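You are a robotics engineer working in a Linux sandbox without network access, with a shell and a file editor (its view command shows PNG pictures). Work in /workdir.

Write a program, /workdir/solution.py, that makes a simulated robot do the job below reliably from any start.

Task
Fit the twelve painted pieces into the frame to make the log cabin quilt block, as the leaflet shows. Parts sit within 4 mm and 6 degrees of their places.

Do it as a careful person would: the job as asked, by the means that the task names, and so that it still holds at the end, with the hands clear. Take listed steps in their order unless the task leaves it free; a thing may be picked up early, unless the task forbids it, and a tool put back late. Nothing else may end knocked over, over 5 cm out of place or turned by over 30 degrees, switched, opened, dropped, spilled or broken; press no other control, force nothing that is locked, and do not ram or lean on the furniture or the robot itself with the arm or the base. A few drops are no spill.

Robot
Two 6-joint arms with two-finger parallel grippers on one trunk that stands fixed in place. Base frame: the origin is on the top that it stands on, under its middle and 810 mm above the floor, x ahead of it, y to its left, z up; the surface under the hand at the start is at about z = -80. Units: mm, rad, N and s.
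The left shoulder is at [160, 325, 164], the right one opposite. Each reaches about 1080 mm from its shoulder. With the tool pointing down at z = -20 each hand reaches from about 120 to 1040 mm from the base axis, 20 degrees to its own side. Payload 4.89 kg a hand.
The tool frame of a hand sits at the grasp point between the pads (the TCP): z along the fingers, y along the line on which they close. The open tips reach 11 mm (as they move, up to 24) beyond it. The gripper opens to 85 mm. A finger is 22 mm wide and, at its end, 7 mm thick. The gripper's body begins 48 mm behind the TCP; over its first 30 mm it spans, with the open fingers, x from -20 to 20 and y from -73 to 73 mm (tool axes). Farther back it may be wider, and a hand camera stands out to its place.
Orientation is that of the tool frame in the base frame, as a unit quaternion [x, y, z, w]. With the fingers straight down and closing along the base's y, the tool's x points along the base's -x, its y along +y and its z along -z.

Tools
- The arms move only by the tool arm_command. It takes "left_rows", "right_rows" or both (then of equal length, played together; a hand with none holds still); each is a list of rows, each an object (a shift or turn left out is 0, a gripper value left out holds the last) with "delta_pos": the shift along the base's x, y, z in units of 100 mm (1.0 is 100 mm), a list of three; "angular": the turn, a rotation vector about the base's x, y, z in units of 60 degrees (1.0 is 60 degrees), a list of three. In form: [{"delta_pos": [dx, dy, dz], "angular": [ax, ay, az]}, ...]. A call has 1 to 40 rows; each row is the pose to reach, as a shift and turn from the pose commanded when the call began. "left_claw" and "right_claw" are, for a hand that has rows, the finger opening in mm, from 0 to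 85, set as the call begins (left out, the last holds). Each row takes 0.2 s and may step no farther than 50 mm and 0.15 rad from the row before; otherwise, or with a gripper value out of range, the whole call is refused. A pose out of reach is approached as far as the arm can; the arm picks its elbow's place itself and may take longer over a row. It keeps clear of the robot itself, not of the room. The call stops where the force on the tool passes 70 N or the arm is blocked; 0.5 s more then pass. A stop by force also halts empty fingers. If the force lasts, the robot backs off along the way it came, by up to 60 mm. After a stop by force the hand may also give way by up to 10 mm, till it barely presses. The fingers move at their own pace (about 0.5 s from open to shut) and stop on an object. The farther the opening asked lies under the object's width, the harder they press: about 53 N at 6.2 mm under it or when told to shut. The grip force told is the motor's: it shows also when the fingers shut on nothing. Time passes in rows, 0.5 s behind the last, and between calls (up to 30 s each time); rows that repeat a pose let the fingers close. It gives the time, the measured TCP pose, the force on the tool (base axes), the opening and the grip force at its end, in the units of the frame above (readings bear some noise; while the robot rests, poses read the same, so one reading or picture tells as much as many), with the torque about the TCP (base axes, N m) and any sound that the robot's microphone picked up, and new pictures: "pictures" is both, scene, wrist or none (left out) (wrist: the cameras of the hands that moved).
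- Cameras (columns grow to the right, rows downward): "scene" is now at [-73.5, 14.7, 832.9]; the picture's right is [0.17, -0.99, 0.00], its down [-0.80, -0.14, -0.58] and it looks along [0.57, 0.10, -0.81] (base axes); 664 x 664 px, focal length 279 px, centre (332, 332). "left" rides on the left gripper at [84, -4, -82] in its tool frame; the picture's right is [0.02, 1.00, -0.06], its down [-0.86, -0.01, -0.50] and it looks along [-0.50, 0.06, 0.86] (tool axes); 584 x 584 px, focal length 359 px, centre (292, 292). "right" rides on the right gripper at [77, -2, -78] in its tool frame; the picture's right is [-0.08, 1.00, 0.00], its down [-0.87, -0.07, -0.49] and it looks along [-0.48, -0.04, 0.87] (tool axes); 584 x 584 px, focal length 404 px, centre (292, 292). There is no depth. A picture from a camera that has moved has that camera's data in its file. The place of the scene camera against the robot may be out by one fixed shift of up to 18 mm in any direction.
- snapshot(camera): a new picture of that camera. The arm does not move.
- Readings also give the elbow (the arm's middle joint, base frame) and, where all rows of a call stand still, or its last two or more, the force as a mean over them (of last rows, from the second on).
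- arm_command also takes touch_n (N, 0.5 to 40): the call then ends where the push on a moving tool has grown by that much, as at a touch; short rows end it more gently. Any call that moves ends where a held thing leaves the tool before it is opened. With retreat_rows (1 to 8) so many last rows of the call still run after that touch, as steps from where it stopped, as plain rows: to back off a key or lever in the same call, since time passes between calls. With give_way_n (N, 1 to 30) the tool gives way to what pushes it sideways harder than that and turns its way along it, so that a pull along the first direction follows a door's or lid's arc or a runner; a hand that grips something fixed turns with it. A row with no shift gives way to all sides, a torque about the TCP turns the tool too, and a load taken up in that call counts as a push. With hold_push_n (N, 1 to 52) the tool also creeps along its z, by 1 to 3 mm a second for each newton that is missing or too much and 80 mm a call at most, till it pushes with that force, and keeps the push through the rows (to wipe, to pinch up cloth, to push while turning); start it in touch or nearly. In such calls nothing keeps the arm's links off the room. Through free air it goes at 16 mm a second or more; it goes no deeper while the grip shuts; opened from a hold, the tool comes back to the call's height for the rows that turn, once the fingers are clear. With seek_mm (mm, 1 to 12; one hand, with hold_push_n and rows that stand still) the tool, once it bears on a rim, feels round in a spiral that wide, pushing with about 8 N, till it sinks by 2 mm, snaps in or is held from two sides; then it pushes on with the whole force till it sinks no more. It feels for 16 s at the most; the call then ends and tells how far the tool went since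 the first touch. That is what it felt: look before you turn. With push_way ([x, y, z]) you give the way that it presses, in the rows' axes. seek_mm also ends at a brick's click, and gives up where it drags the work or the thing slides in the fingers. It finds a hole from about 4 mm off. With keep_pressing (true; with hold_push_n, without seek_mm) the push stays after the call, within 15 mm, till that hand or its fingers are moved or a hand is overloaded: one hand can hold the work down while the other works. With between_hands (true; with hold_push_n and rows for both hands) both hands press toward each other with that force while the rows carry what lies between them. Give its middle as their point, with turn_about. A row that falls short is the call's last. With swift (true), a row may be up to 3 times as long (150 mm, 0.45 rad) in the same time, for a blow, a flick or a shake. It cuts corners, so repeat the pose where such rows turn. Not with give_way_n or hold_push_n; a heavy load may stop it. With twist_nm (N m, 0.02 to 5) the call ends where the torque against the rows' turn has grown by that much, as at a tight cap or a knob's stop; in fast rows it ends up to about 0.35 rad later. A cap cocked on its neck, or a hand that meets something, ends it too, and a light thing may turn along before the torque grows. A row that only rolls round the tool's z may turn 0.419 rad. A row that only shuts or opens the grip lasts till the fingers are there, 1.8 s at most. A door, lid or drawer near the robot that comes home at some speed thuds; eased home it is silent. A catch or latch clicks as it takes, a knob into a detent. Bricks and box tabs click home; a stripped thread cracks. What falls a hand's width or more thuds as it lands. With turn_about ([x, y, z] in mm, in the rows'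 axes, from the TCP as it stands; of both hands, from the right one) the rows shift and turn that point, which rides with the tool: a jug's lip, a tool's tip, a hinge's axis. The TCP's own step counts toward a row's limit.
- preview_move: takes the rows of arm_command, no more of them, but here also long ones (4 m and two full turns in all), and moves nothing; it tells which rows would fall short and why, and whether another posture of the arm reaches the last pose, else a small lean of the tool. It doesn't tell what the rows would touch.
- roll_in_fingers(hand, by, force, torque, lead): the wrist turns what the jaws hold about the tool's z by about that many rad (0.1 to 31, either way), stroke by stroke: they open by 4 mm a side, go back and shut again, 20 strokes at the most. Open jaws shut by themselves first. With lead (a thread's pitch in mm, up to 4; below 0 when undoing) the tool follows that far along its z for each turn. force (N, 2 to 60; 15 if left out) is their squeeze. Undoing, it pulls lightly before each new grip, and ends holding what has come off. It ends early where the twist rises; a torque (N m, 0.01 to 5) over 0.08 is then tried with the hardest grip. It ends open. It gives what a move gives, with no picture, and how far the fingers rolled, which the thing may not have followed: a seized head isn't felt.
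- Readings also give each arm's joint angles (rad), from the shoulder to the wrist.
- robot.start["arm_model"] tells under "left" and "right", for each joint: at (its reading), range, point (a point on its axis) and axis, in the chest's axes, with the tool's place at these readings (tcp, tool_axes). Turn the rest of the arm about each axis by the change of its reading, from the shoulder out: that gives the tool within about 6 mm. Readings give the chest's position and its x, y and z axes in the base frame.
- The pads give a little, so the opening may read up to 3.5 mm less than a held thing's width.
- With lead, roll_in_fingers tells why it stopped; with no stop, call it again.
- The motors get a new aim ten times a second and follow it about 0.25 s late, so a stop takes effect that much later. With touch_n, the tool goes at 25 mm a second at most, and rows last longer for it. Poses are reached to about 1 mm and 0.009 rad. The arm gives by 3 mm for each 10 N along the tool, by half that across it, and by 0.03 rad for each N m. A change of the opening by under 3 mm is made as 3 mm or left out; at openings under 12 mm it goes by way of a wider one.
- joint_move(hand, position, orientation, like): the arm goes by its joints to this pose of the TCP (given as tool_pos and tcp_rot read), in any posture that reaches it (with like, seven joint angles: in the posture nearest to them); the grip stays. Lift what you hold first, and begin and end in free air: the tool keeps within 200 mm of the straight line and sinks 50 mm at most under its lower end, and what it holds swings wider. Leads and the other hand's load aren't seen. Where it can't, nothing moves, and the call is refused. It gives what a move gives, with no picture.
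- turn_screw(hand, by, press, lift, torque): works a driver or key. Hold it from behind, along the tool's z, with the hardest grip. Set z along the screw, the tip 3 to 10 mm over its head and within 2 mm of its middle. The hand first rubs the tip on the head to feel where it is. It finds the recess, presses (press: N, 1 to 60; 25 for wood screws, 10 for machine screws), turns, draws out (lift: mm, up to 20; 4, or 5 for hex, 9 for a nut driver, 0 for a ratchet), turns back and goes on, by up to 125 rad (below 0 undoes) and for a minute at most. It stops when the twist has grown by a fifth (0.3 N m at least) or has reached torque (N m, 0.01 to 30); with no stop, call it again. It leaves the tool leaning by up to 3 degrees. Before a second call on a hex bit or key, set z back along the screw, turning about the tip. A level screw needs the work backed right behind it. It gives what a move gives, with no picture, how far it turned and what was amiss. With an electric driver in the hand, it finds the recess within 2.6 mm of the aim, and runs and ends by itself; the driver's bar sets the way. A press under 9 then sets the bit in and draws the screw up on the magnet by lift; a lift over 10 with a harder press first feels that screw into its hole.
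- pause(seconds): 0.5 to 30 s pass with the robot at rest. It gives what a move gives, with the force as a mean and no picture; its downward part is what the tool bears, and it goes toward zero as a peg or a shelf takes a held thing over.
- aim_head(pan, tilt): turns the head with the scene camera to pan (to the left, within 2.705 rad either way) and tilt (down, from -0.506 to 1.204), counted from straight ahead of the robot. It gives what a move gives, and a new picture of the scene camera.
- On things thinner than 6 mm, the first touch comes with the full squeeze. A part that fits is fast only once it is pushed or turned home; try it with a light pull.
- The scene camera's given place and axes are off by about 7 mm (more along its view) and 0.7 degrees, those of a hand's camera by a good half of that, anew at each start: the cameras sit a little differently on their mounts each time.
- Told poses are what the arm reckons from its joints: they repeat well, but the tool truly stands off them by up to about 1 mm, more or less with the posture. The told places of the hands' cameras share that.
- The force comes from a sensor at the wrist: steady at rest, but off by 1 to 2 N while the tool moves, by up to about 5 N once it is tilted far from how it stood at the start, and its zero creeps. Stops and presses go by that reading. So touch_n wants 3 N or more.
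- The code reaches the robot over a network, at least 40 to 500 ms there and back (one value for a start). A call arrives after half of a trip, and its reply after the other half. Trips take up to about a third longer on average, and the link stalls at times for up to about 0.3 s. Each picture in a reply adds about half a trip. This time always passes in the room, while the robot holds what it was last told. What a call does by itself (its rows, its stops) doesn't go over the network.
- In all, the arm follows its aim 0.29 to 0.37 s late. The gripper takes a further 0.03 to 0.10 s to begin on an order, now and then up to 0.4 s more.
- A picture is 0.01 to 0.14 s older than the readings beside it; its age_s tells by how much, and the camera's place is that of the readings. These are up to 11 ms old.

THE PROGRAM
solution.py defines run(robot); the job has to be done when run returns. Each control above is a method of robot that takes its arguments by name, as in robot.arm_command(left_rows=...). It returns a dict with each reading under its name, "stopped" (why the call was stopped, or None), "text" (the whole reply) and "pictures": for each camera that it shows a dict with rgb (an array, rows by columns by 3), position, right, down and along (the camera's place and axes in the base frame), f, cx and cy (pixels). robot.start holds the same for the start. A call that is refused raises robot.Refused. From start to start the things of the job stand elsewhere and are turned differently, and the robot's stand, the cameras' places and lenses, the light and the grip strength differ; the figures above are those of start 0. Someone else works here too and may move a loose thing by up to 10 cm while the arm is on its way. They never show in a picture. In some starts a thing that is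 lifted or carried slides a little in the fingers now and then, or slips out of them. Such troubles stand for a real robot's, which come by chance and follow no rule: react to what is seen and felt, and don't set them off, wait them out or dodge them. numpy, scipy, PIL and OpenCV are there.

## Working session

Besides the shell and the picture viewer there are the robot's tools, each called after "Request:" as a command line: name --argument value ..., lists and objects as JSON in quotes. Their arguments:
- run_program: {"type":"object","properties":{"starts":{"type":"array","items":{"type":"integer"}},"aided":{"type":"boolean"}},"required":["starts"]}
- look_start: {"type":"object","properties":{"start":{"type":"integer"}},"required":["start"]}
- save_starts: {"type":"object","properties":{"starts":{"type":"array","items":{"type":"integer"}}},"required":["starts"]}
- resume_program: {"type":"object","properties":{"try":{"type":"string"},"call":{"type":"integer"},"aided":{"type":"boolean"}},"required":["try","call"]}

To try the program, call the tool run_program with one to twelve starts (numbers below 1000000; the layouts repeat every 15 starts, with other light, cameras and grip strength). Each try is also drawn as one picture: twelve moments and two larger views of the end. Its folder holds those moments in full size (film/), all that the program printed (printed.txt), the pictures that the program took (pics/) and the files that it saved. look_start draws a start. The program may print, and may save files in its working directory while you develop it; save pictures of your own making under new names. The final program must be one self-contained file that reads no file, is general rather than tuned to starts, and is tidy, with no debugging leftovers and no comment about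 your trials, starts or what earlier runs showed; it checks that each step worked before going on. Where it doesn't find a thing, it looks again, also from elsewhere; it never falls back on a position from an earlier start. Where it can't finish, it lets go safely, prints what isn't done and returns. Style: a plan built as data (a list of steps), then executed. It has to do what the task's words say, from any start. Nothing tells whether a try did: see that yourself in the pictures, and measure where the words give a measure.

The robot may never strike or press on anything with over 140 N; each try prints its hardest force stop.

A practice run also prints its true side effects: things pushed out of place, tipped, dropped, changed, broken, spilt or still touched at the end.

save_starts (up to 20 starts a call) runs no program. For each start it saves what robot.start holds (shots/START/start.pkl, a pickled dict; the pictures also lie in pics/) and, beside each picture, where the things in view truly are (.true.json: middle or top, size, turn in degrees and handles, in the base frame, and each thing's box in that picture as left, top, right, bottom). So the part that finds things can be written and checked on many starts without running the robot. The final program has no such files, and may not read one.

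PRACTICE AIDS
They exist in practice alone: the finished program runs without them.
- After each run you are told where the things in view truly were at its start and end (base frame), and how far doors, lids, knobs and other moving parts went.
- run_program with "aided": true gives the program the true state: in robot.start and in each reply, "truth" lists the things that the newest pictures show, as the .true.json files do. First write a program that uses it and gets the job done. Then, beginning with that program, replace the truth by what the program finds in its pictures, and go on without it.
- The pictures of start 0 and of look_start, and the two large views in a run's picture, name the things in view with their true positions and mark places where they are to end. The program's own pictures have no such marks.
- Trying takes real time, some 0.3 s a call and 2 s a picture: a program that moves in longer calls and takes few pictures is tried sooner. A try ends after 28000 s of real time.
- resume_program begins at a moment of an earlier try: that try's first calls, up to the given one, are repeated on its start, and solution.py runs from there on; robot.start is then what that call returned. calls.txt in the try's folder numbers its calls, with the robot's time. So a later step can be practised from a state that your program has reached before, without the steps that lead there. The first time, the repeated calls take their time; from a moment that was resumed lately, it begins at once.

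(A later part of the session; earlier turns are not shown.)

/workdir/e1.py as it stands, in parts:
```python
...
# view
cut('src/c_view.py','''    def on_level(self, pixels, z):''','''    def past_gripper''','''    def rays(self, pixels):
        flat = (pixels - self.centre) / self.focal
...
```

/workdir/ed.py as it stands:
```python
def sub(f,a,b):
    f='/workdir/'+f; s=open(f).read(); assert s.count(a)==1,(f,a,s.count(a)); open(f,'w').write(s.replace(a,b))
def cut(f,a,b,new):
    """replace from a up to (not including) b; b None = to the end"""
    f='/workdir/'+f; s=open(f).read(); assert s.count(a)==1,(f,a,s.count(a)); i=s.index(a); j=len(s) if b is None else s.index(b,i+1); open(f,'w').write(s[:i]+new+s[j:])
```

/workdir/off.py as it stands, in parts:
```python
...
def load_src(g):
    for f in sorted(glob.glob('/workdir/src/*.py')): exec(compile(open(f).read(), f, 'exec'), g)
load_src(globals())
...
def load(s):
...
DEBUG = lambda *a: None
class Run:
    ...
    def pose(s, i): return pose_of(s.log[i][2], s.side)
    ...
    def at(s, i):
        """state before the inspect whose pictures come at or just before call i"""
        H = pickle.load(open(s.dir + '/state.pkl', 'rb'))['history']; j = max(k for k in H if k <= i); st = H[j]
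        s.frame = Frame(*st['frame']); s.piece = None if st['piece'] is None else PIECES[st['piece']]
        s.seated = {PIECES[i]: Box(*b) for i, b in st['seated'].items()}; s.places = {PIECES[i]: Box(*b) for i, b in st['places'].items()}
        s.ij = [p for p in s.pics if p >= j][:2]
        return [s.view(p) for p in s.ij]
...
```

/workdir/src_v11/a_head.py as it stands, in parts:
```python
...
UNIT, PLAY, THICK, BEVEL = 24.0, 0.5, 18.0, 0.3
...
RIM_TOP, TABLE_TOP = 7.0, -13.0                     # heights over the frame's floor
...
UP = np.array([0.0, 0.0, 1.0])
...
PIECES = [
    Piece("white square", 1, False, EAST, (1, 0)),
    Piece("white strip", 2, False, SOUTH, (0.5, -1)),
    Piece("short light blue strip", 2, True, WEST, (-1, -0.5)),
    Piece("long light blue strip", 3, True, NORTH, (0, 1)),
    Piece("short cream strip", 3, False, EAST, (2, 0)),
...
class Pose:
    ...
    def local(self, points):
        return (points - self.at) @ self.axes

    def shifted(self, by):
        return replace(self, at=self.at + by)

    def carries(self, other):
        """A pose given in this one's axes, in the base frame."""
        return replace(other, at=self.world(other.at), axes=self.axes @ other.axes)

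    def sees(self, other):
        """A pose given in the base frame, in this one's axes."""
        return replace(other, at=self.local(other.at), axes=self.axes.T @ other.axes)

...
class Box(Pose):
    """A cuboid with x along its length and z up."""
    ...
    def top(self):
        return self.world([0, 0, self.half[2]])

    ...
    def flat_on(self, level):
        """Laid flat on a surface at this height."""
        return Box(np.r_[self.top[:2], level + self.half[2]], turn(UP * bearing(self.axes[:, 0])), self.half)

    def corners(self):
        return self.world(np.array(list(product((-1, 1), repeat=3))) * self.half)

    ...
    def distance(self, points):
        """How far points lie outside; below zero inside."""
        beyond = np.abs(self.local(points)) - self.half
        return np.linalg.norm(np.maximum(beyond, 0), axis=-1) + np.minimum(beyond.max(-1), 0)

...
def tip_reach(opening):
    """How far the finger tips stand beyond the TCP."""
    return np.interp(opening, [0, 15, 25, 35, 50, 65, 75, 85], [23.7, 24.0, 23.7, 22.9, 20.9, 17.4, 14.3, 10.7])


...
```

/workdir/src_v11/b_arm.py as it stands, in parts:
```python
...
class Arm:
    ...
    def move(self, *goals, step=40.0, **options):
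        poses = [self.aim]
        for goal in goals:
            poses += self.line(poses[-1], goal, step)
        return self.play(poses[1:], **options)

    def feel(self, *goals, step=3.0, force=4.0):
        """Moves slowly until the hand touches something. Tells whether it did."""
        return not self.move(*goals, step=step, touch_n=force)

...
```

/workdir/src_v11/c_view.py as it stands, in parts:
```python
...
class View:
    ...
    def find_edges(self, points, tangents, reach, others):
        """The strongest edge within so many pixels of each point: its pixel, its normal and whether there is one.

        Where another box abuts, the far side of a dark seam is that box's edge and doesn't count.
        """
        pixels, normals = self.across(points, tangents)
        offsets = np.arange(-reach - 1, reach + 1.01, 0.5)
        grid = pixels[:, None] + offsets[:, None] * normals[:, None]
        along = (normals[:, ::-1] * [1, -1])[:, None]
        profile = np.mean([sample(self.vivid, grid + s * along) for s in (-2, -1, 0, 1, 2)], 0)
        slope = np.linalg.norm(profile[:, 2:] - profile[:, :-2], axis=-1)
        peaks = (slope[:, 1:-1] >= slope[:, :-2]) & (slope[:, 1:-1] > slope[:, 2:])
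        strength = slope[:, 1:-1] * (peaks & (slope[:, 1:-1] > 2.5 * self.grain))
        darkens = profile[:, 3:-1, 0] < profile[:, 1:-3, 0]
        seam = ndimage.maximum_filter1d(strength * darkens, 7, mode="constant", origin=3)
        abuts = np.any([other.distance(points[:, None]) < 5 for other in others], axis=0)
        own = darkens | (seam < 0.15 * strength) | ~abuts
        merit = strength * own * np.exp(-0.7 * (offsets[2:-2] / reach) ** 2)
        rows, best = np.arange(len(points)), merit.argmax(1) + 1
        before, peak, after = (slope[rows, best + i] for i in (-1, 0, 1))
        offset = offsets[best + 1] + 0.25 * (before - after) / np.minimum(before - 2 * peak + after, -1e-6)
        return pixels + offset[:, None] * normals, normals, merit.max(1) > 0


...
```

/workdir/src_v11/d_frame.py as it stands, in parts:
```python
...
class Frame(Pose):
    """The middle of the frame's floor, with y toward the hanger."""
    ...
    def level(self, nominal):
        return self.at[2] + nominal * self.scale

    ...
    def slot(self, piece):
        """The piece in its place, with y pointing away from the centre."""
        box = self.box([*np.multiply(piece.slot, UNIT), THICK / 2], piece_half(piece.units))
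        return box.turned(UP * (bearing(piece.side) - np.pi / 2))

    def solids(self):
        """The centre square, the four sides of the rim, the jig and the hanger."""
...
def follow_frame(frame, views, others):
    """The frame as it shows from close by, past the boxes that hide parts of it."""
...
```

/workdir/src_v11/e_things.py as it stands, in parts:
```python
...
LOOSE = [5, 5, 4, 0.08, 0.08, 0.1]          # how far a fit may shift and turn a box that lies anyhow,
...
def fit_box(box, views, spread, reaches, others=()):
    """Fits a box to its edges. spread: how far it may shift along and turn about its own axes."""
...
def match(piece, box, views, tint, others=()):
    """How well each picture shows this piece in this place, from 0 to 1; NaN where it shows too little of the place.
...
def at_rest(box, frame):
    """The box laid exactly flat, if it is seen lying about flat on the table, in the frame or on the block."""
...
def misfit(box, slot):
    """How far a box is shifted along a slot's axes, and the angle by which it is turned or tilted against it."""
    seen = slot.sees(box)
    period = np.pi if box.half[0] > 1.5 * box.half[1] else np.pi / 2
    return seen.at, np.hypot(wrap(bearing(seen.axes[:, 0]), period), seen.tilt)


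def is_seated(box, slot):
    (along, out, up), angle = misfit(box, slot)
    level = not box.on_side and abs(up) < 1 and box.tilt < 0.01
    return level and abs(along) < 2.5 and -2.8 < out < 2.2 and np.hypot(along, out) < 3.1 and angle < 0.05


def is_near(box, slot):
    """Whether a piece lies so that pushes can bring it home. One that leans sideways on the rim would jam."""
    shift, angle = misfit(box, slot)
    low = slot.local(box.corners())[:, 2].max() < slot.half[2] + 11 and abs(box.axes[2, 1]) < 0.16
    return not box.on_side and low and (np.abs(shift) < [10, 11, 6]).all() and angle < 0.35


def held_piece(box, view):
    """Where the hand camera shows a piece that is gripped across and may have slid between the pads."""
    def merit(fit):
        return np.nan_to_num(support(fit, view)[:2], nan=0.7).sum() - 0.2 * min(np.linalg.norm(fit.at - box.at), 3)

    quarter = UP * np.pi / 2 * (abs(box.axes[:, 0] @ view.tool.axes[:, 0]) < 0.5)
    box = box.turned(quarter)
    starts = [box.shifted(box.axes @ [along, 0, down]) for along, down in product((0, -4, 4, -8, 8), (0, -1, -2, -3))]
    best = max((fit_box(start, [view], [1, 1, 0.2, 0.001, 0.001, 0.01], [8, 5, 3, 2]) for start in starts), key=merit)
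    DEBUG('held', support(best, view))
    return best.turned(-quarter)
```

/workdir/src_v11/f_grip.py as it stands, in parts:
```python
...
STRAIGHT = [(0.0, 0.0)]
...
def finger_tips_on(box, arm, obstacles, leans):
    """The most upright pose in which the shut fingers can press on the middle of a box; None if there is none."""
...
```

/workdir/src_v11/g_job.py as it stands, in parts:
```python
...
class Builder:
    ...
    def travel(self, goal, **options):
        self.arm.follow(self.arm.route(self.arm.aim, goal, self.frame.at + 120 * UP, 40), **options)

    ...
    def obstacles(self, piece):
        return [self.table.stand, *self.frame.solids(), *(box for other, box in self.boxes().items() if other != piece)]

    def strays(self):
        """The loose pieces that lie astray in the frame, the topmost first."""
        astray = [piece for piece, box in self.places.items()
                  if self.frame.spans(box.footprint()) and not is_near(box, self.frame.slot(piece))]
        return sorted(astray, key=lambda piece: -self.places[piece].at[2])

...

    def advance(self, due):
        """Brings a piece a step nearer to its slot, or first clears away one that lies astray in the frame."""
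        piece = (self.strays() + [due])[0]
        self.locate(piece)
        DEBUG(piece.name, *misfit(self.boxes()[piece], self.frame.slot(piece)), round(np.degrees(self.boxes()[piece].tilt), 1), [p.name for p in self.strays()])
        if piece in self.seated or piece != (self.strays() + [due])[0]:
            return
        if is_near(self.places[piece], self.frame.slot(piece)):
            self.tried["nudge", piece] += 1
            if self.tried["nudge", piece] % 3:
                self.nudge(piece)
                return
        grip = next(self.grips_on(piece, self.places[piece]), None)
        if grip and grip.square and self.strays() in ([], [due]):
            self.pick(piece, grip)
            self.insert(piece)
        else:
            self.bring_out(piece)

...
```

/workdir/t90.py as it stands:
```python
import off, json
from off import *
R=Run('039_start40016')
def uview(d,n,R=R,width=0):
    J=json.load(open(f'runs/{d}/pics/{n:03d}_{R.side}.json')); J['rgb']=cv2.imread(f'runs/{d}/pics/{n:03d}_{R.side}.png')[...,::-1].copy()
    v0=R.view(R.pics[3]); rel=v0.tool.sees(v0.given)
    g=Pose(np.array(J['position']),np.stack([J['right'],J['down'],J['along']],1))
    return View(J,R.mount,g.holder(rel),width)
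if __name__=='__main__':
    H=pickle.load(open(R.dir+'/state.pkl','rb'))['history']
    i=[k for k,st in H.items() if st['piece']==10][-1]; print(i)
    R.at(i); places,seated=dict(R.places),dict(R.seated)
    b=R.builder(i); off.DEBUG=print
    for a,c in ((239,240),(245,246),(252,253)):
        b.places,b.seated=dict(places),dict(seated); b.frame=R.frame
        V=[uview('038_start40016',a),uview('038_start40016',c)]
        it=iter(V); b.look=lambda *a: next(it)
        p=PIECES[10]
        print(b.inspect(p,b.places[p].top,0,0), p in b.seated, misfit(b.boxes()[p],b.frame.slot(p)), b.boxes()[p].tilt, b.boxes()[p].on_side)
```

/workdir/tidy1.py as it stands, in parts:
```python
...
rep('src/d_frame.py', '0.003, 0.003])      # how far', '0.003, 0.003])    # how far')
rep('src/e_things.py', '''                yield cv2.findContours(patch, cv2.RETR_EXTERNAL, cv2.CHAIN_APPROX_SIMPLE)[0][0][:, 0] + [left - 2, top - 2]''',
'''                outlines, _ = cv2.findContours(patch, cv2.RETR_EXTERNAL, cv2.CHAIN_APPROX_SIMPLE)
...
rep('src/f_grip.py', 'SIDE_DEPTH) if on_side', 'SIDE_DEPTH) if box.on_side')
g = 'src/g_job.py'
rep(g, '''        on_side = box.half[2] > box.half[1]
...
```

```bash
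cd /workdir && python3 - <<'E'
from ed import *
sub('src/c_view.py','ndimage.maximum_filter1d(strength * darkens, 7, mode="constant", origin=3)','ndimage.maximum_filter1d(strength * darkens, 2 * WIN + 1, mode="constant", origin=WIN)')
E
cat > t93.py <<'E'
import off
from off import *
import multiprocessing as mp
cv2.setNumThreads(1); off.WIN=3
WINS=(3,5,6,8)
def one(d):
    try: R=Run(d); H=pickle.load(open(R.dir+'/state.pkl','rb'))['history']
    except Exception as e: return []
    out=[]
    for j in sorted(H):
        i=H[j]['piece']
        if i is None or i not in H[j]['places']: continue
        p=PIECES[i]; fr=Frame(*H[j]['frame']); b0=Box(*H[j]['places'][i])
        if np.linalg.norm(b0.at-fr.slot(p).at)>.01: continue
        V=R.at(j)
        if len(V)<2: continue
        ts=[t for t in R.log[R.ij[1]][2].get('truth') or [] if t['name'].startswith('painted') and np.linalg.norm(b0.at-t['centre'])<6]
        if not ts or ts[0]['tilt']: continue
        row=[]
        for off.WIN in WINS:
            try: fr=follow_frame(R.frame,V,[*R.places.values(),*R.seated.values(),R.frame.centre_square])
            except Trouble: row.append([np.nan]*7); continue
            others=[R.leaflet,*(fr.carries(R.frame.sees(b)) for b in R.seated.values()),*fr.solids()[:5]]
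            f=fit_box(b0,V,LOOSE,[6,4,2.5,1.5],others); m=match(p,f,V,R.tint,others); s=fr.slot(p)
            e=s.local(f.at)-s.local(np.array(ts[0]['centre']))
            row.append([e[0],e[1],s.local(f.at)[2],f.half[0]*f.axes[2,0],f.axes[2,1],np.nanmin(m),is_seated(at_rest(f,fr),s) and (m>.65).all()])
        out.append((d,R.ij[1],i,np.array(row,float)))
    return out
if __name__=='__main__':
    ds=sorted(os.path.basename(d) for g in sys.argv[1:] for d in glob.glob(f'/workdir/runs/{g}*'))
    with mp.Pool(2) as P: res=sum(P.map(one,ds,1),[])
    pickle.dump(res,open('/tmp/t93.pkl','wb'))
    A=np.array([r[3] for r in res]); print(A.shape)
    for w in range(len(WINS)): print(WINS[w],'mean',np.nanmean(A[:,w],0),'sd',np.nanstd(A[:,w],0)[:5],'max',np.nanmax(np.abs(A[:,w]),0)[:5],'fails',(A[:,w,6]!=1).sum())
    for r in res:
        if (r[3][:,6]!=1).any() or np.abs(r[3][:,2]).max()>1.5 or np.abs(r[3][:,3]).max()>1.2: print(r[0][:3]+r[0][9:],r[1],r[2],'up',r[3][:,2].round(1),'pitch',r[3][:,3].round(1),'m',r[3][:,5],r[3][:,6])
E
time timeout 570 python3 t93.py 019 020 021 026 027 031 032 034 036 039
```

```text
(732, 4, 7)
3 mean [-0.02  0.05  0.19  0.06  0.    0.92  0.92] sd [0.53 0.73 0.54 0.33 0.02] max [3.08 4.62 3.65 2.06 0.08] fails 56
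5 mean [-0.02  0.08  0.18  0.05  0.    0.92  0.93] sd [0.53 0.67 0.53 0.33 0.02] max [3.08 4.59 3.61 2.06 0.08] fails 52
6 mean [-0.02  0.09  0.18  0.05  0.    0.93  0.93] sd [0.54 0.64 0.54 0.33 0.02] max [3.08 4.59 3.61 2.06 0.08] fails 52
8 mean [-0.02  0.12  0.17  0.06  0.    0.93  0.93] sd [0.53 0.56 0.52 0.32 0.02] max [3.08 4.59 3.69 2.06 0.08] fails 52
01931 71 2 up [0.2 0.2 0.2 0.2] pitch [0. 0. 0. 0.] m [1.   0.99 1.   0.99] [0. 0. 0. 0.]
01935 89 4 up [3.6 3.6 3.6 3.7] pitch [-1.9 -1.8 -1.8 -1.9] m [0.45 0.44 0.44 0.46] [0. 0. 0. 0.]
01935 192 10 up [-0.  -0.1 -0.1 -0.1] pitch [-0.  0.  0.  0.] m [nan nan nan nan] [0. 0. 0. 0.]
01941 60 2 up [0.8 0.8 0.8 0.8] pitch [0.1 0.1 0.1 0.1] m [0.51 0.98 0.98 0.98] [0. 0. 0. 0.]
01944 47 1 up [0.4 0.4 0.4 0.4] pitch [-0.2 -0.2 -0.2 -0.2] m [0.95 0.95 0.95 0.95] [0. 0. 0. 0.]
01944 76 2 up [0.6 0.6 0.6 0.3] pitch [0. 0. 0. 0.] m [0.49 0.5  0.5  1.  ] [0. 0. 0. 0.]
02033 255 10 up [0.7 0.7 0.7 0.7] pitch [0.2 0.2 0.2 0.2] m [0.95 0.95 0.95 0.95] [0. 0. 0. 0.]
02043 61 2 up [0.6 0.4 0.4 0.4] pitch [0.1 0.  0.  0. ] m [0.52 0.98 0.98 0.98] [0. 0. 0. 0.]
02132 54 1 up [0.5 0.5 0.5 0.5] pitch [-0.3 -0.3 -0.3 -0.3] m [1. 1. 1. 1.] [0. 0. 0. 0.]
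02145 61 2 up [0.3 0.2 3.5 0.1] pitch [-0.1 -0.1 -0.7 -0.1] m [0.49 0.49 0.42 0.96] [0. 0. 0. 0.]
02145 241 10 up [2.3 2.3 2.3 2.3] pitch [-0.4 -0.4 -0.4 -0.4] m [0.63 0.6  0.6  0.6 ] [0. 0. 0. 0.]
02146 92 3 up [0.9 0.8 0.8 0.8] pitch [ 0.  -0.1 -0.1 -0.1] m [0.6 1.  1.  1. ] [0. 0. 0. 0.]
02146 240 11 up [1.9 1.9 1.9 1.9] pitch [1.4 1.4 1.4 1.4] m [0.75 0.73 0.73 0.73] [0. 0. 0. 0.]
02147 220 10 up [1.3 0.9 0.9 0.9] pitch [1.2 0.8 0.8 0.8] m [0.74 0.97 0.97 0.97] [1. 1. 1. 1.]
02148 46 1 up [0.1 0.1 0.1 0.1] pitch [-0. -0. -0. -0.] m [0. 0. 0. 0.] [0. 0. 0. 0.]
02149 75 3 up [0.2 0.3 0.3 0.4] pitch [0.3 0.2 0.2 0.2] m [0.5  0.99 0.99 0.99] [0. 1. 1. 1.]
02150 60 2 up [ 3.6 -0.4 -0.4 -0.4] pitch [0.8 0.1 0.1 0.1] m [0.52 1.   1.   1.  ] [0. 1. 1. 1.]
02151 183 10 up [-0.6 -0.6 -0.6 -0.6] pitch [0. 0. 0. 0.] m [nan nan nan nan] [0. 0. 0. 0.]
02152 195 10 up [-0.4 -0.4 -0.4 -0.4] pitch [0.2 0.2 0.2 0.2] m [nan nan nan nan] [0. 0. 0. 0.]
02154 70 2 up [1.  1.  1.  1.1] pitch [0.2 0.2 0.2 0.2] m [0.49 0.49 0.49 0.95] [0. 0. 0. 0.]
02656 79 2 up [ 0.8  3.6  3.6 -0.3] pitch [-0.3 -1.1 -1.1 -0.1] m [0.48 0.47 0.47 0.36] [0. 0. 0. 0.]
02657 208 10 up [-0.2 -0.2 -0.2 -0.2] pitch [-0.4 -0.4 -0.4 -0.4] m [nan nan nan nan] [0. 0. 0. 0.]
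02658 200 10 up [-0.2 -0.2 -0.2 -0.2] pitch [0.3 0.3 0.3 0.3] m [nan nan nan nan] [0. 0. 0. 0.]
02659 147 6 up [0.2 0.5 0.2 0.1] pitch [0.3 0.4 0.3 0.2] m [0.51 0.51 0.95 0.95] [0. 0. 0. 0.]
02659 215 9 up [-0.5 -0.5 -0.4 -0.4] pitch [0.1 0.1 0.1 0.1] m [nan nan nan nan] [0. 0. 0. 0.]
02659 229 10 up [1.8 1.8 1.8 1.8] pitch [1.9 1.9 1.9 1.9] m [0.81 0.81 0.81 0.81] [0. 0. 0. 0.]
02660 206 10 up [-0.3 -0.4 -0.4 -0.3] pitch [-0.2 -0.2 -0.2 -0.2] m [nan nan nan nan] [0. 0. 0. 0.]
02662 198 10 up [-0.9 -0.9 -0.9 -0.9] pitch [-1.9 -1.9 -1.9 -1.9] m [0.72 0.72 0.72 0.72] [0. 0. 0. 0.]
02663 46 1 up [0.2 0.2 0.2 0.2] pitch [0.2 0.2 0.2 0.2] m [0.97 0.97 0.97 0.97] [0. 0. 0. 0.]
02663 141 6 up [0.4 0.2 0.2 0.2] pitch [0.2 0.2 0.1 0.1] m [0.52 0.87 0.87 0.87] [0. 0. 0. 0.]
02663 223 10 up [-1.6 -1.6 -1.6 -1.6] pitch [-1.2 -1.2 -1.2 -1.2] m [0.64 0.64 0.64 0.64] [0. 0. 0. 0.]
02665 190 10 up [-1.8 -1.8 -1.8 -1.8] pitch [-1.2 -1.2 -1.2 -1.2] m [nan nan nan nan] [0. 0. 0. 0.]
02668 237 10 up [-3.1 -3.1 -3.1 -3.1] pitch [-2.1 -2.1 -2.1 -2.1] m [0.47 0.47 0.47 0.47] [0. 0. 0. 0.]
02775 46 1 up [0. 0. 0. 0.] pitch [-0.1 -0.1 -0.1 -0.1] m [0.97 0.97 0.97 0.97] [0. 0. 0. 0.]
02775 85 3 up [-0.  -0.  -0.1 -0.1] pitch [ 0.1 -0.   0.1  0.1] m [0.5  0.47 0.98 0.97] [0. 0. 0. 0.]
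02778 197 10 up [-0.9 -0.9 -0.9 -0.9] pitch [-0. -0. -0. -0.] m [nan nan nan nan] [0. 0. 0. 0.]
02780 186 10 up [1.5 1.5 1.5 1.5] pitch [1.2 1.2 1.2 1.2] m [0.63 0.63 0.63 0.63] [0. 0. 0. 0.]
02785 212 10 up [-1.8 -1.7 -1.7 -1.7] pitch [-1.1 -1.  -1.  -1. ] m [0.66 0.68 0.68 0.68] [0. 1. 1. 1.]
02787 84 3 up [0.6 0.6 0.6 0.6] pitch [0.1 0.1 0.1 0.1] m [0.45 0.45 0.45 0.46] [0. 0. 0. 0.]
02787 202 10 up [0.9 0.7 0.7 0.7] pitch [1.3 1.1 1.1 1.1] m [0.52 0.48 0.48 0.48] [0. 0. 0. 0.]
031102 46 1 up [0.3 0.4 0.4 0.1] pitch [-0.3 -0.3 -0.3 -0.2] m [0.52 0.52 0.52 0.96] [0. 0. 0. 0.]
031102 202 10 up [1.3 1.3 1.3 1.3] pitch [1.6 1.6 1.6 1.6] m [0.87 0.87 0.87 0.87] [0. 0. 0. 0.]
031104 202 10 up [1.8 1.8 1.8 1.8] pitch [1.8 1.8 1.8 1.8] m [0.77 0.77 0.77 0.77] [0. 0. 0. 0.]
031114 174 6 up [-0.7 -0.7 -0.7 -0.7] pitch [-0.1 -0.1 -0.1 -0.1] m [0.6 0.6 0.6 0.6] [0. 0. 0. 0.]
031114 241 10 up [2.1 2.1 2.1 2.1] pitch [0.5 0.5 0.5 0.6] m [0.53 0.53 0.53 0.53] [0. 0. 0. 0.]
031114 251 10 up [2.1 2.1 2.1 2.1] pitch [-0.5 -0.5 -0.5 -0.5] m [0.66 0.66 0.66 0.66] [0. 0. 0. 0.]
031116 102 3 up [-0.3 -0.3 -0.3 -0.3] pitch [0. 0. 0. 0.] m [0.96 0.96 0.95 0.95] [0. 0. 0. 0.]
031116 285 10 up [2. 2. 2. 2.] pitch [1. 1. 1. 1.] m [0.83 0.83 0.83 0.83] [0. 0. 0. 0.]
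032103 129 6 up [-0.1 -0.1 -0.1 -0.1] pitch [0.1 0.1 0.1 0.1] m [0.53 0.53 0.53 0.53] [0. 0. 0. 0.]
032103 158 8 up [-1.1 -1.1 -1.1 -1.1] pitch [-0.1 -0.  -0.  -0. ] m [0.59 0.59 0.59 0.59] [0. 0. 0. 0.]
03262 116 5 up [ 1.2  1.3 -0.8 -0.8] pitch [-0.9 -1.  -0.  -0. ] m [0.44 0.42 0.58 0.57] [0. 0. 0. 0.]
03420007 122 3 up [2.2 0.5 0.5 0.5] pitch [1.  0.2 0.2 0.2] m [0.68 1.   1.   1.  ] [0. 1. 1. 1.]
03420011 194 9 up [0.1 0.1 0.1 0.1] pitch [0. 0. 0. 0.] m [0.87 0.87 0.87 0.87] [0. 0. 0. 0.]
03420011 218 10 up [-1.1 -1.1 -1.1 -1.1] pitch [-0.5 -0.5 -0.5 -0.5] m [0.59 0.59 0.59 0.59] [0. 0. 0. 0.]
036103 32 0 up [0.7 0.7 0.7 0.7] pitch [0.2 0.2 0.2 0.2] m [0.98 0.98 0.98 0.98] [0. 0. 0. 0.]
03630002 199 10 up [-0.3 -0.3 -0.3 -0.3] pitch [0.4 0.4 0.4 0.4] m [nan nan nan nan] [0. 0. 0. 0.]
03940016 197 10 up [2. 2. 2. 2.] pitch [0.5 0.5 0.5 0.5] m [0.94 0.95 0.95 0.95] [0. 0. 0. 0.]/workdir/t93.py:26: RuntimeWarning: All-NaN slice encountered
  row.append([e[0],e[1],s.local(f.at)[2],f.half[0]*f.axes[2,0],f.axes[2,1],np.nanmin(m),is_seated(at_rest(f,fr),s) and (m>.65).all()])
/workdir/t93.py:26: RuntimeWarning: All-NaN slice encountered
  row.append([e[0],e[1],s.local(f.at)[2],f.half[0]*f.axes[2,0],f.axes[2,1],np.nanmin(m),is_seated(at_rest(f,fr),s) and (m>.65).all()])

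real	1m35.560s
user	3m0.227s
sys	0m7.501s
```

```bash
cd /workdir && python3 - <<'E'
from ed import *
sub('src/c_view.py','abuts = np.any([other.distance(points[:, None]) < 5 for other in others], axis=0)','beside = points[:, None] - np.multiply.outer([0, DROP], UP)[:, None, None]\n        abuts = np.any([other.distance(beside).min(0) < 5 for other in others], axis=0)')
s=open('t93.py').read()
s=s.replace("off.WIN=3","off.WIN=3; off.DROP=0; import warnings; warnings.simplefilter('ignore')").replace("WINS=(3,5,6,8)","WINS=((3,0),(3,10),(5,10),(8,10))").replace("for off.WIN in","for off.WIN,off.DROP in")
s=s.replace("if (r[3][:,6]!=1).any() or","if r[2]>7 and ((r[3][:,6]!=1).any() or").replace("max()>1.2:","max()>1.2):")
open('t93.py','w').write(s)
E
time timeout 570 python3 t93.py 019 020 021 026 027 031 032 034 036 039
```

```text
(732, 4, 7)
(3, 0) mean [-0.02  0.05  0.19  0.06  0.    0.92  0.92] sd [0.53 0.73 0.54 0.33 0.02] max [3.08 4.62 3.65 2.06 0.08] fails 56
(3, 10) mean [-0.01  0.03  0.18  0.05  0.    0.92  0.94] sd [0.5  0.72 0.48 0.29 0.02] max [2.85 4.62 3.65 1.86 0.1 ] fails 47
(5, 10) mean [-0.01  0.06  0.17  0.04  0.    0.93  0.94] sd [0.49 0.67 0.47 0.3  0.02] max [2.85 4.59 3.61 1.98 0.09] fails 41
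(8, 10) mean [0.   0.1  0.16 0.04 0.   0.93 0.95] sd [0.47 0.55 0.45 0.28 0.02] max [1.51 4.59 3.69 1.92 0.08] fails 40
01935 192 10 up [-0.  -0.1 -0.1 -0.1] pitch [-0.  0.  0.  0.] m [nan nan nan nan] [0. 0. 0. 0.]
02033 255 10 up [0.7 0.7 0.7 0.7] pitch [0.2 0.2 0.2 0.2] m [0.95 0.95 0.94 0.95] [0. 0. 0. 0.]
02145 241 10 up [2.3 0.9 1.1 1. ] pitch [-0.4 -0.7 -0.8 -0.8] m [0.63 0.74 0.8  0.79] [0. 1. 1. 1.]
02146 240 11 up [1.9 1.  1.  0.9] pitch [1.4 0.7 0.7 0.7] m [0.75 0.77 0.79 0.79] [0. 1. 1. 1.]
02147 220 10 up [1.3 1.3 0.9 0.9] pitch [1.2 1.2 0.7 0.8] m [0.74 0.74 0.97 0.97] [1. 1. 1. 1.]
02151 183 10 up [-0.6 -0.6 -0.6 -0.6] pitch [ 0.  0. -0.  0.] m [nan nan nan nan] [0. 0. 0. 0.]
02152 195 10 up [-0.4 -0.4 -0.4 -0.4] pitch [0.2 0.3 0.3 0.3] m [nan nan nan nan] [0. 0. 0. 0.]
02656 279 11 up [-0.6 -1.  -0.8 -0.8] pitch [ 0.2 -0.2  0.1 -0.1] m [0.93  nan  nan 0.72] [1. 0. 0. 1.]
02657 208 10 up [-0.2 -0.3 -0.3 -0.3] pitch [-0.4 -0.4 -0.4 -0.4] m [nan nan nan nan] [0. 0. 0. 0.]
02658 200 10 up [-0.2 -0.2 -0.3 -0.3] pitch [0.3 0.3 0.3 0.3] m [nan nan nan nan] [0. 0. 0. 0.]
02659 215 9 up [-0.5 -0.5 -0.5 -0.4] pitch [0.1 0.1 0.1 0.1] m [nan nan nan nan] [0. 0. 0. 0.]
02659 229 10 up [1.8 1.  1.  0.9] pitch [ 1.9 -0.8 -0.8 -0.8] m [0.81 0.74 0.74 0.75] [0. 1. 1. 1.]
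02660 206 10 up [-0.3 -0.3  0.7  0.8] pitch [-0.2 -0.2 -0.8 -0.8] m [ nan  nan 0.82 0.83] [0. 0. 1. 1.]
02662 198 10 up [-0.9 -0.3 -0.3 -0.3] pitch [-1.9  0.1  0.1  0.1] m [0.72 0.73 0.73 0.74] [0. 1. 1. 1.]
02663 223 10 up [-1.6 -0.9 -0.9 -0.9] pitch [-1.2 -0.5 -0.5 -0.5] m [0.64 0.65 0.65 0.65] [0. 1. 1. 1.]
02665 190 10 up [-1.8 -0.7 -0.7 -0.7] pitch [-1.2  0.1  0.1  0. ] m [nan nan nan nan] [0. 0. 0. 0.]
02668 237 10 up [-3.1 -0.6 -0.4 -0.4] pitch [-2.1  0.4  0.4  0.4] m [0.47 0.74 0.75 0.75] [0. 1. 1. 1.]
02778 197 10 up [-0.9 -0.9 -0.8 -0.8] pitch [-0. -0. -0.  0.] m [nan nan nan nan] [0. 0. 0. 0.]
02780 186 10 up [1.5 0.4 0.4 0.4] pitch [1.2 0.3 0.3 0.4] m [0.63 0.68 0.68 0.64] [0. 1. 1. 0.]
02785 212 10 up [-1.8 -1.2 -1.2 -1.2] pitch [-1.1 -0.3 -0.3 -0.3] m [0.66 0.94 0.94 0.94] [0. 1. 1. 1.]
02787 202 10 up [0.9 0.9 1.  0.4] pitch [ 1.3  1.5  2.  -1. ] m [0.52 0.56 0.74 0.93] [0. 0. 0. 1.]
031102 202 10 up [1.3 0.7 0.7 0.7] pitch [ 1.6 -1.  -1.  -1. ] m [0.87 0.76 0.76 0.76] [0. 1. 1. 1.]
031104 202 10 up [1.8 0.7 0.7 0.7] pitch [ 1.8 -0.9 -0.9 -0.9] m [0.77 0.91 0.91 0.9 ] [0. 1. 1. 1.]
031114 241 10 up [2.1 1.1 1.1 0.5] pitch [0.5 1.8 1.8 1.1] m [0.53 0.45 0.45 0.46] [0. 0. 0. 0.]
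031114 251 10 up [2.1 1.6 1.5 1.5] pitch [-0.5 -0.8 -1.  -1. ] m [0.66 0.51 0.61 0.61] [0. 0. 0. 0.]
031116 285 10 up [2.  1.6 1.6 1.6] pitch [ 1.  -1.5 -1.5 -1.5] m [0.83 0.87 0.85 0.87] [0. 1. 1. 1.]
032103 158 8 up [-1.1 -1.1 -1.1 -1.1] pitch [-0.1 -0.1 -0.  -0. ] m [0.59 0.59 0.59 0.59] [0. 0. 0. 0.]
03267 230 11 up [-0.  0.  0.  0.] pitch [0.2 0.2 0.2 0.2] m [0.68 0.63 0.68 0.68] [1. 0. 1. 1.]
03420011 194 9 up [0.1 0.1 0.1 0.1] pitch [0. 0. 0. 0.] m [0.87 0.87 0.87 0.87] [0. 0. 0. 0.]
03420011 218 10 up [-1.1 -1.1 -1.1 -1.1] pitch [-0.5 -0.4 -0.4 -0.4] m [0.59 0.57 0.57 0.57] [0. 0. 0. 0.]
03630002 199 10 up [-0.3 -0.3 -0.3 -0.3] pitch [0.4 0.5 0.5 0.5] m [nan nan nan nan] [0. 0. 0. 0.]
03940016 197 10 up [2.  2.  1.5 1.5] pitch [ 0.5  0.5 -1.3 -1.3] m [0.94 0.91 0.8  0.8 ] [0. 0. 1. 1.]
real	1m40.971s
user	3m10.278s
sys	0m7.610s
```

```bash
cd /workdir && (cp -r src /tmp/src_wip; rm -rf src; cp -r src_v11 src; rm -rf /tmp/cand; (time timeout 560 python3 reg.py old 014 015 016 017 022 023 024 025 032 034 039) > /tmp/reg_old.txt 2>&1; rm -rf src; mv /tmp/src_wip src; tail -n 60 /tmp/reg_old.txt | cut -c1-150)
```

```text
real	9m20.016s
user	0m0.497s
sys	0m0.066s
```

```bash
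cd /workdir && pkill -f reg.py; sed -i "s#glob.glob('/workdir/src/\*.py')#glob.glob('/workdir/'+os.environ.get('SRC','src')+'/*.py')#" off.py && grep -n "SRC" off.py && grep -n "WIN\|DROP" src/*.py; ls /tmp/cand | wc -l
python3 - <<'E'
from ed import *
cut('src/c_view.py','        seam = ndimage','        own = darkens','''        seam = np.maximum.accumulate(strength * darkens, axis=1)
        below = points[:, None] - np.outer([0, THICK - RIM_TOP], UP)
        abuts = np.any([other.distance(below).min(1, keepdims=True) < 5 for other in others], axis=0)
''')
sub('src/c_view.py',"Where another box abuts, the far side of a dark seam is that box's edge and doesn't count.","Where a piece or the rim abuts, the far side of a dark seam is that one's edge and doesn't count.")
cut('src/e_things.py','def is_near(','def held_piece','''def is_near(box, slot):
    """Whether a piece lies so that pushes can bring it home. One that leans sideways on the rim would jam."""
    shift, angle = misfit(box, slot)
    low = slot.local(box.corners())[:, 2].max() < slot.half[2] + 11 and abs(box.axes[2, 1]) < 0.16
    in_line = (np.abs(shift) < [box.half[0], 4, 1]).all() and angle < 0.08
    return not box.on_side and low and (in_line or (np.abs(shift) < [10, 11, 6]).all() and angle < 0.35)


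''')
sub('src/g_job.py','''    def advance(self, due):''','''    def feel_seat(self, piece):
        """Where only its height speaks against a piece being in its slot, lets a touch on its higher end decide."""
        arm, box = self.arm, self.places[piece]
        flat = box.flat_on(self.frame.level(0))
        end = box.shifted(box.axes[:, 0] * np.sign(box.axes[2, 0]) * (box.half[0] - box.half[1]))
        hand = is_seated(flat, self.frame.slot(piece)) and finger_tips_on(end, arm, self.obstacles(piece), STRAIGHT)
        if hand:
            self.travel(hand.shifted(25 * UP), claw=0)
            touched = arm.feel(hand.shifted(-12 * UP))
            DEBUG('felt', touched, arm.pose.at[2] - tip_reach(0) - flat.top[2], end.top[2] - flat.top[2])
            if touched and abs(arm.pose.at[2] - tip_reach(0) - flat.top[2]) < 1:
                self.seated[piece] = flat
                del self.places[piece]
            arm.move(hand.shifted(50 * UP), step=15)

    def advance(self, due):''')
sub('src/g_job.py','''        if piece in self.seated or piece != (self.strays() + [due])[0]:
            return
''','''        if piece not in self.seated:
            self.feel_seat(piece)
        if piece in self.seated or piece != (self.strays() + [due])[0]:
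            return
''')
E
python3 t90.py; sed -i 's/^WINS=.*/WINS=((3,0),)/' t93.py; timeout 400 python3 t93.py 019 020 021 026 027 031 032 034 036 039 | head -1; tail -n 5 runs/031_start114/debug.txt | cut -c1-150; grep -c . runs/031_start114/debug.txt; grep -h -E "short navy strip \[" runs/03[1246]*/debug.txt | awk '{ if ($0 !~ /-1[0-9]\.[0-9 ]*\]/) print }' | cut -c1-100 | head -40
```

```text
3:    for f in sorted(glob.glob('/workdir/'+os.environ.get('SRC','src')+'/*.py')): exec(compile(open(f).read(), f, 'exec'), g)
src/c_view.py:97:        seam = ndimage.maximum_filter1d(strength * darkens, 2 * WIN + 1, mode="constant", origin=WIN)
src/c_view.py:98:        beside = points[:, None] - np.multiply.outer([0, DROP], UP)[:, None, None]
0
196
  frame share 2 0.9174603174603174
  frame moved [ 1.42  0.29 -0.  ] 2.7
2 True (array([ 1.23, -0.54,  0.  ]), np.float64(0.002408016653345743)) 2.1073424255447017e-08 False
  frame share 2 0.9026845637583892
  frame moved [ 1.62  0.32 -0.  ] 0.8
2 True (array([ 1.46, -0.72,  0.  ]), np.float64(0.004913316717816323)) 1.4901161193847656e-08 False
  frame share 2 0.9385113268608414
  frame moved [ 1.65  0.17 -0.  ] 1.0
2 True (array([ 1.64, -0.7 ,  0.  ]), np.float64(0.004507388028404272)) 0.0 False
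(732, 1, 7)
[279]   frame moved [-0.74 -0.54 -0.  ] 0.7
[279] long navy strip [ 0.15 -0.83  0.  ] 0.003 0.0 []
[281]   frame moved [-0.08  0.46 -0.  ] -0.2
[282] ** The block is complete.
[283] ** RESULT 12 mm [0.4 0.2 1.2 0.9 1.3 1.  1.2 1.  1.6 0.8 1.  1.9] deg 0.7 tilts [0, 180] cpu 97 t 820.3
120
[202] short navy strip [ 0.75 -0.79  0.  ] 0.004 0.0 []
[272] short navy strip [  75.18 -181.13    6.77] 1.17 18.2 ['short navy strip']
[278] short navy strip [  75.85 -181.51    8.44] 1.174 18.2 ['short navy strip']
[300] short navy strip [ 0.43 -0.1   0.  ] 0.003 0.0 []
[202] short navy strip [ 1.47 -0.54  0.  ] 0.004 0.0 []
[196] short navy strip [  8.26 -67.86  17.69] 0.036 0.0 ['short navy strip']
[241] short navy strip [ 2.87 -1.32  0.  ] 0.005 0.0 []
[251] short navy strip [-0.71 -0.63  0.  ] 0.007 0.0 []
[194] short navy strip [ 0.89 -0.58  0.  ] 0.002 0.0 []
[285] short navy strip [ 0.56 -0.79  0.  ] 0.006 0.0 []
[202] short navy strip [ 1.85 -0.51  0.  ] 0.005 0.0 []
[190] short navy strip [ 1.6  -0.61  0.  ] 0.001 0.0 []
[203] short navy strip [ 0.51 -0.42  0.  ] 0.002 0.0 []
[202] short navy strip [ 2.08 -0.12  0.  ] 0.006 0.0 []
[249] short navy strip [ -0.07 -24.85  18.53] 0.14 0.0 ['short navy strip']
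[218] short navy strip [ 0.5  -0.28  0.  ] 0.004 0.0 []
[197] short navy strip [ 1.54 -0.33  0.  ] 0.001 0.0 []
[199] short navy strip [ 0.07 -0.88  0.  ] 0.002 0.0 []
```

```bash
cd /workdir && python3 - <<'E'
import pickle,numpy as np
np.set_printoptions(precision=2,suppress=True)
res=pickle.load(open('/tmp/t93.pkl','rb')); A=np.array([r[3] for r in res])[:,0]
print(np.nanmean(A,0),np.nanstd(A,0),np.nanmax(abs(A),0),(A[:,6]!=1).sum())
E
ps aux | grep -c "reg.py"; (SRC=src_v11 timeout 100 python3 reg.py old 039 2>&1 | tail -n 5); ls /tmp/cand | wc -l
```

```text
[0.   0.1  0.16 0.04 0.   0.93 0.95] [0.47 0.55 0.45 0.28 0.02 0.09 0.23] [1.51 4.59 3.69 1.92 0.08 1.   1.  ] 40
1
12 cases; seated 12 [-0.02  0.09 -0.43] [0.71 0.28 0.  ] [1.78 0.48 0.43] time 2.9 3.4319636821746826
0
```

```bash
cd /workdir && rm -rf src_new && cp -r src src_new && G="014 015 016 017 022 023 024 025 031 032 034"; SRC=src_v11 python3 reg.py old $G > /tmp/reg_old.txt 2>&1; SRC=src_new python3 reg.py new $G > /tmp/reg_new.txt 2>&1; for s in src_v11 src_new; do SRC=$s python3 reg2.py 026 027 031 032 034 > /tmp/reg2_$s.txt 2>&1; done; echo done
```

```text
Still running in the background as job /tmp/bash_jobs.1000/b28f178e8532 (pid 13306).
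```

```bash
cd /workdir && for f in /tmp/reg_old.txt /tmp/reg_new.txt /tmp/reg2_src_v11.txt /tmp/reg2_src_new.txt; do echo == $f; tail -n 32 $f | cut -c1-150; done
```

```text
== /tmp/reg_old.txt
01424 149 long cream [  13. -106.    0.] 0 | 2 [ 0.5 -0.4 -0.2] 0 False ['short cream strip']
01424 160 long cream [  13. -105.    0.] 0 | 2 [ 0.5 -0.2 -0.2] 0 False ['short light blue strip', 'long light blue strip']
01424 172 short cream [ 3. -1.  0.] 0 | 2 [ 0.1  0.4 -0.2] 0 False ['long light blue strip']
01424 182 short cream [ 1. -1.  0.] 0 | 2 [-0.7 -0.3 -0.2] 0 True ['long light blue strip']
01717 254 short navy [-2. 13.  7.] 0 | 2 [0.6 0.4 0.6] 1 False 
01717 322 long navy [-3.  7.  7.] 0 | 2 [-0.1 -0.3  0.3] 1 False 
01718 122 short cream [ -3. -20.  17.] 0 | 2 [-0.8 -0.1 -0.5] 0 False ['white square']
01718 218 long blue [-54.  38.   6.] 0 | 2 [-0.2  0.   0.2] 0 False 
01718 220 long blue [-55.  38.   6.] 0 | 2 [0.1 0.1 0.6] 0 False 
01718 271 long grey [-24.   6.   6.] 0 | 2 [0.2 0.  1. ] 0 False 
01718 431 long navy [0. 1. 3.] 22 | 2 [1.1 0.4 2.2] 17 False 
01723 46 white [-39. -25.  10.] 28 | 2 [ 0.3 -0.9 -0.5] 23 False 
01723 394 long navy [-22.  15.   7.] 0 | 2 [-0.1  0.3  0.8] 0 False 
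01725 205 short grey [  2. -19.  17.] 0 | 2 [ 0.8  0.2 -0.7] 0 False ['short cream strip']
01726 190 short blue [-19. -36.  18.] 0 | 2 [-0.3 -0.1  0.1] 0 False ['short light blue strip']
01726 218 long blue [-55.  43.   7.] 0 | 2 [ 0.1 -0.3  0.6] 0 False 
01726 220 long blue [-55.  43.   7.] 0 | 2 [ 0.1 -0.3  0.3] 0 False 
01729 109 short light blue [ 90. -54.   5.] 14 | 2 [ 0.2 -0.   1.1] 13 False ['white square']
01729 132 short light blue [ 67. -33.  -0.] 0 | 2 [-0.3  0.1  0.4] 0 False ['white square']
031103 224 short grey [-0. 12.  7.] 0 | 2 [ 0.1  0.8 -0.2] 0 False 
031103 311 long navy [-4.  9.  9.] 0 | 2 [-0.1 -0.2  1.6] 0 False 
031103 339 long navy [-62.  16.   7.] 0 | 2 [-0.2 -0.5  0.4] 1 False 
031109 196 short navy [  8. -67.  18.] 0 | 2 [-0.1 -0.7 -0.4] 0 False ['white strip']
031116 102 long light blue [-2.  2.  0.] 0 | 2 [-0.6 -0.3 -0. ] 0 False ['short light blue strip']
031116 193 short blue [-33. -62.  18.] 0 | 2 [-0.3  0.2  0.4] 0 False ['white strip']
03420007 91 long light blue [132. -55. -11.] 10 | 2 [ 0.5 -0.6  1.1] 9 False ['white strip']
03420007 249 short navy [  0. -25.  19.] 0 | 2 [-0.3  0.2 -0. ] 0 False ['short blue strip']
489 cases; seated 394 [-0.05  0.08 -0.13] [0.47 0.49 0.41] [1.79 2.03 1.03] time 3.1 8.460476160049438
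== /tmp/reg_new.txt
01717 297 short navy [ 2. -1.  0.] 0 | 1 [ 0.1  0.1 -0.5] 0 True 
01717 322 long navy [-3.  7.  7.] 0 | 2 [-0.1 -0.3  0.3] 1 False 
01718 122 short cream [ -3. -20.  17.] 0 | 2 [-0.8 -0.1 -0.5] 0 False ['white square']
01718 218 long blue [-54.  38.   6.] 0 | 2 [-0.1 -0.   0.4] 0 False 
01718 220 long blue [-55.  38.   6.] 0 | 2 [0.1 0.1 0.6] 0 False 
01718 271 long grey [-24.   6.   6.] 0 | 2 [0.2 0.  1. ] 0 False 
01718 431 long navy [0. 1. 3.] 22 | 2 [1.1 0.4 2.2] 17 False 
01723 46 white [-39. -25.  10.] 28 | 2 [ 0.3 -0.9 -0.5] 23 False 
01723 333 long grey [ 1. -1.  1.] 0 | 2 [-0.5 -0.3 -0.7] 0 True ['long blue strip']
01723 335 long grey [ 1. -1.  1.] 0 | 2 [-0.3 -0.5 -0.7] 0 True ['long blue strip']
01723 337 long grey [ 1. -1.  1.] 0 | 2 [-0.3 -0.4 -0.7] 0 True ['long blue strip']
01723 339 long grey [ 1. -1.  1.] 0 | 2 [-0.3 -0.3 -0.7] 0 True ['long blue strip']
01723 341 long grey [ 2. -1.  1.] 0 | 2 [-0.4 -0.4 -0.7] 0 True ['long blue strip']
01723 343 long grey [ 1. -1.  1.] 0 | 2 [-0.4 -0.5 -0.7] 0 True ['long blue strip']
01723 345 long grey [ 1. -1.  1.] 0 | 2 [-0.3 -0.4 -0.7] 0 True ['long blue strip']
01723 351 long grey [ 0. -2.  1.] 0 | 2 [ 0.3  0.3 -0.7] 0 True ['long blue strip']
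01723 394 long navy [-22.  15.   7.] 0 | 2 [0.  0.3 1. ] 1 False 
01725 205 short grey [  2. -19.  17.] 0 | 2 [ 0.8  0.2 -0.7] 0 False ['short cream strip']
01726 190 short blue [-19. -36.  18.] 0 | 2 [-0.3 -0.1  0.1] 0 False ['short light blue strip']
01726 218 long blue [-55.  43.   7.] 0 | 2 [ 0.1 -0.3  0.6] 0 False 
01726 220 long blue [-55.  43.   7.] 0 | 2 [ 0.1 -0.3  0.2] 0 False 
01729 109 short light blue [ 90. -54.   5.] 14 | 2 [ 0.2 -0.   1.1] 13 False ['white square']
01729 132 short light blue [ 67. -33.  -0.] 0 | 2 [-0.3  0.1  0.4] 0 False ['white square']
031103 224 short grey [-0. 12.  7.] 0 | 2 [ 0.1  0.8 -0.1] 0 False 
031103 311 long navy [-4.  9.  9.] 0 | 2 [-0.2 -0.2  1.6] 0 False 
031103 339 long navy [-62.  16.   7.] 0 | 2 [-0.3 -0.5  0.1] 1 False 
031109 196 short navy [  8. -67.  18.] 0 | 2 [-0.2 -0.7 -0.4] 0 False ['white strip']
031116 102 long light blue [-2.  2.  0.] 0 | 2 [-0.6 -0.3 -0. ] 0 False ['short light blue strip']
031116 193 short blue [-33. -62.  18.] 0 | 2 [-0.3  0.2  0.4] 0 False ['white strip']
03420007 91 long light blue [132. -55. -11.] 10 | 2 [ 0.5 -0.6  1.1] 9 False ['white strip']
03420007 249 short navy [  0. -25.  19.] 0 | 2 [-0.3  0.2 -0. ] 0 False ['short blue strip']
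489 cases; seated 394 [-0.05  0.08 -0.13] [0.48 0.48 0.41] [1.79 2.03 1.03] time 3.2 8.786438465118408
== /tmp/reg2_src_v11.txt
02656 102 short cream strip 0.42 2 [-0.1 -0.1 -0.6] 0.0 0
02663 62 short light blue strip -0.37 0 [-0.3 -4.  -0. ] 0.0 0
02780 62 long light blue strip 0.43 1 [-0.3 -0.2  0.5] 0.0 0
02781 197 long navy strip 0.63 2 [-0.   0.1 -1.4] 1.6 0
02787 215 long navy strip 0.42 1 [0.1 0.3 0. ] 0.0 0
031103 208 short grey strip 0.46 2 [-0.5 -0.5 -0.1] 0.0 0
031103 278 short navy strip 0.5 2 [ 0.1 -0.2 -0.3] 18.2 18
031109 244 long navy strip 0.49 2 [0.3 0.2 0.7] 21.8 21
031109 260 long navy strip 0.59 2 [ 0.3  0.1 -0.9] 1.1 0
031114 20 white square 0.1 2 [-1.3  0.8 -1. ] 7.6 12
031114 114 short cream strip 0.44 1 [-0.2  0.8  0. ] 0.0 0
031114 133 short cream strip -0.65 0 [ 1.5 -5.6 -7.1] 41.5 180
031114 264 long navy strip 0.38 2 [-0.7 -0.3  0. ] 0.0 0
473 [0.42 0.6  0.72 0.76] [0.49 0.6  0.49]
== /tmp/reg2_src_new.txt
02656 102 short cream strip 0.42 2 [-0.1 -0.1 -0.6] 0.0 0
02663 62 short light blue strip -0.37 0 [-0.3 -4.  -0. ] 0.0 0
02780 62 long light blue strip 0.43 1 [-0.3 -0.2  0.5] 0.0 0
02781 197 long navy strip 0.63 2 [-0.   0.1 -1.4] 1.6 0
02787 215 long navy strip 0.42 1 [0.1 0.3 0. ] 0.0 0
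031103 208 short grey strip 0.46 2 [-0.5 -0.5 -0.1] 0.0 0
031103 278 short navy strip 0.48 2 [ 0.1 -0.2 -0.3] 18.3 18
031109 244 long navy strip 0.48 2 [0.4 0.2 0.7] 21.8 21
031109 260 long navy strip 0.59 2 [ 0.3  0.1 -0.9] 1.1 0
031114 20 white square 0.1 2 [-1.3  0.8 -1. ] 7.6 12
031114 114 short cream strip 0.44 1 [-0.2  0.8  0. ] 0.0 0
031114 133 short cream strip -0.65 0 [ 1.5 -5.6 -7.1] 41.5 180
031114 264 long navy strip 0.38 2 [-0.7 -0.3  0. ] 0.0 0
473 [0.42 0.6  0.72 0.76] [0.49 0.6  0.49]
```

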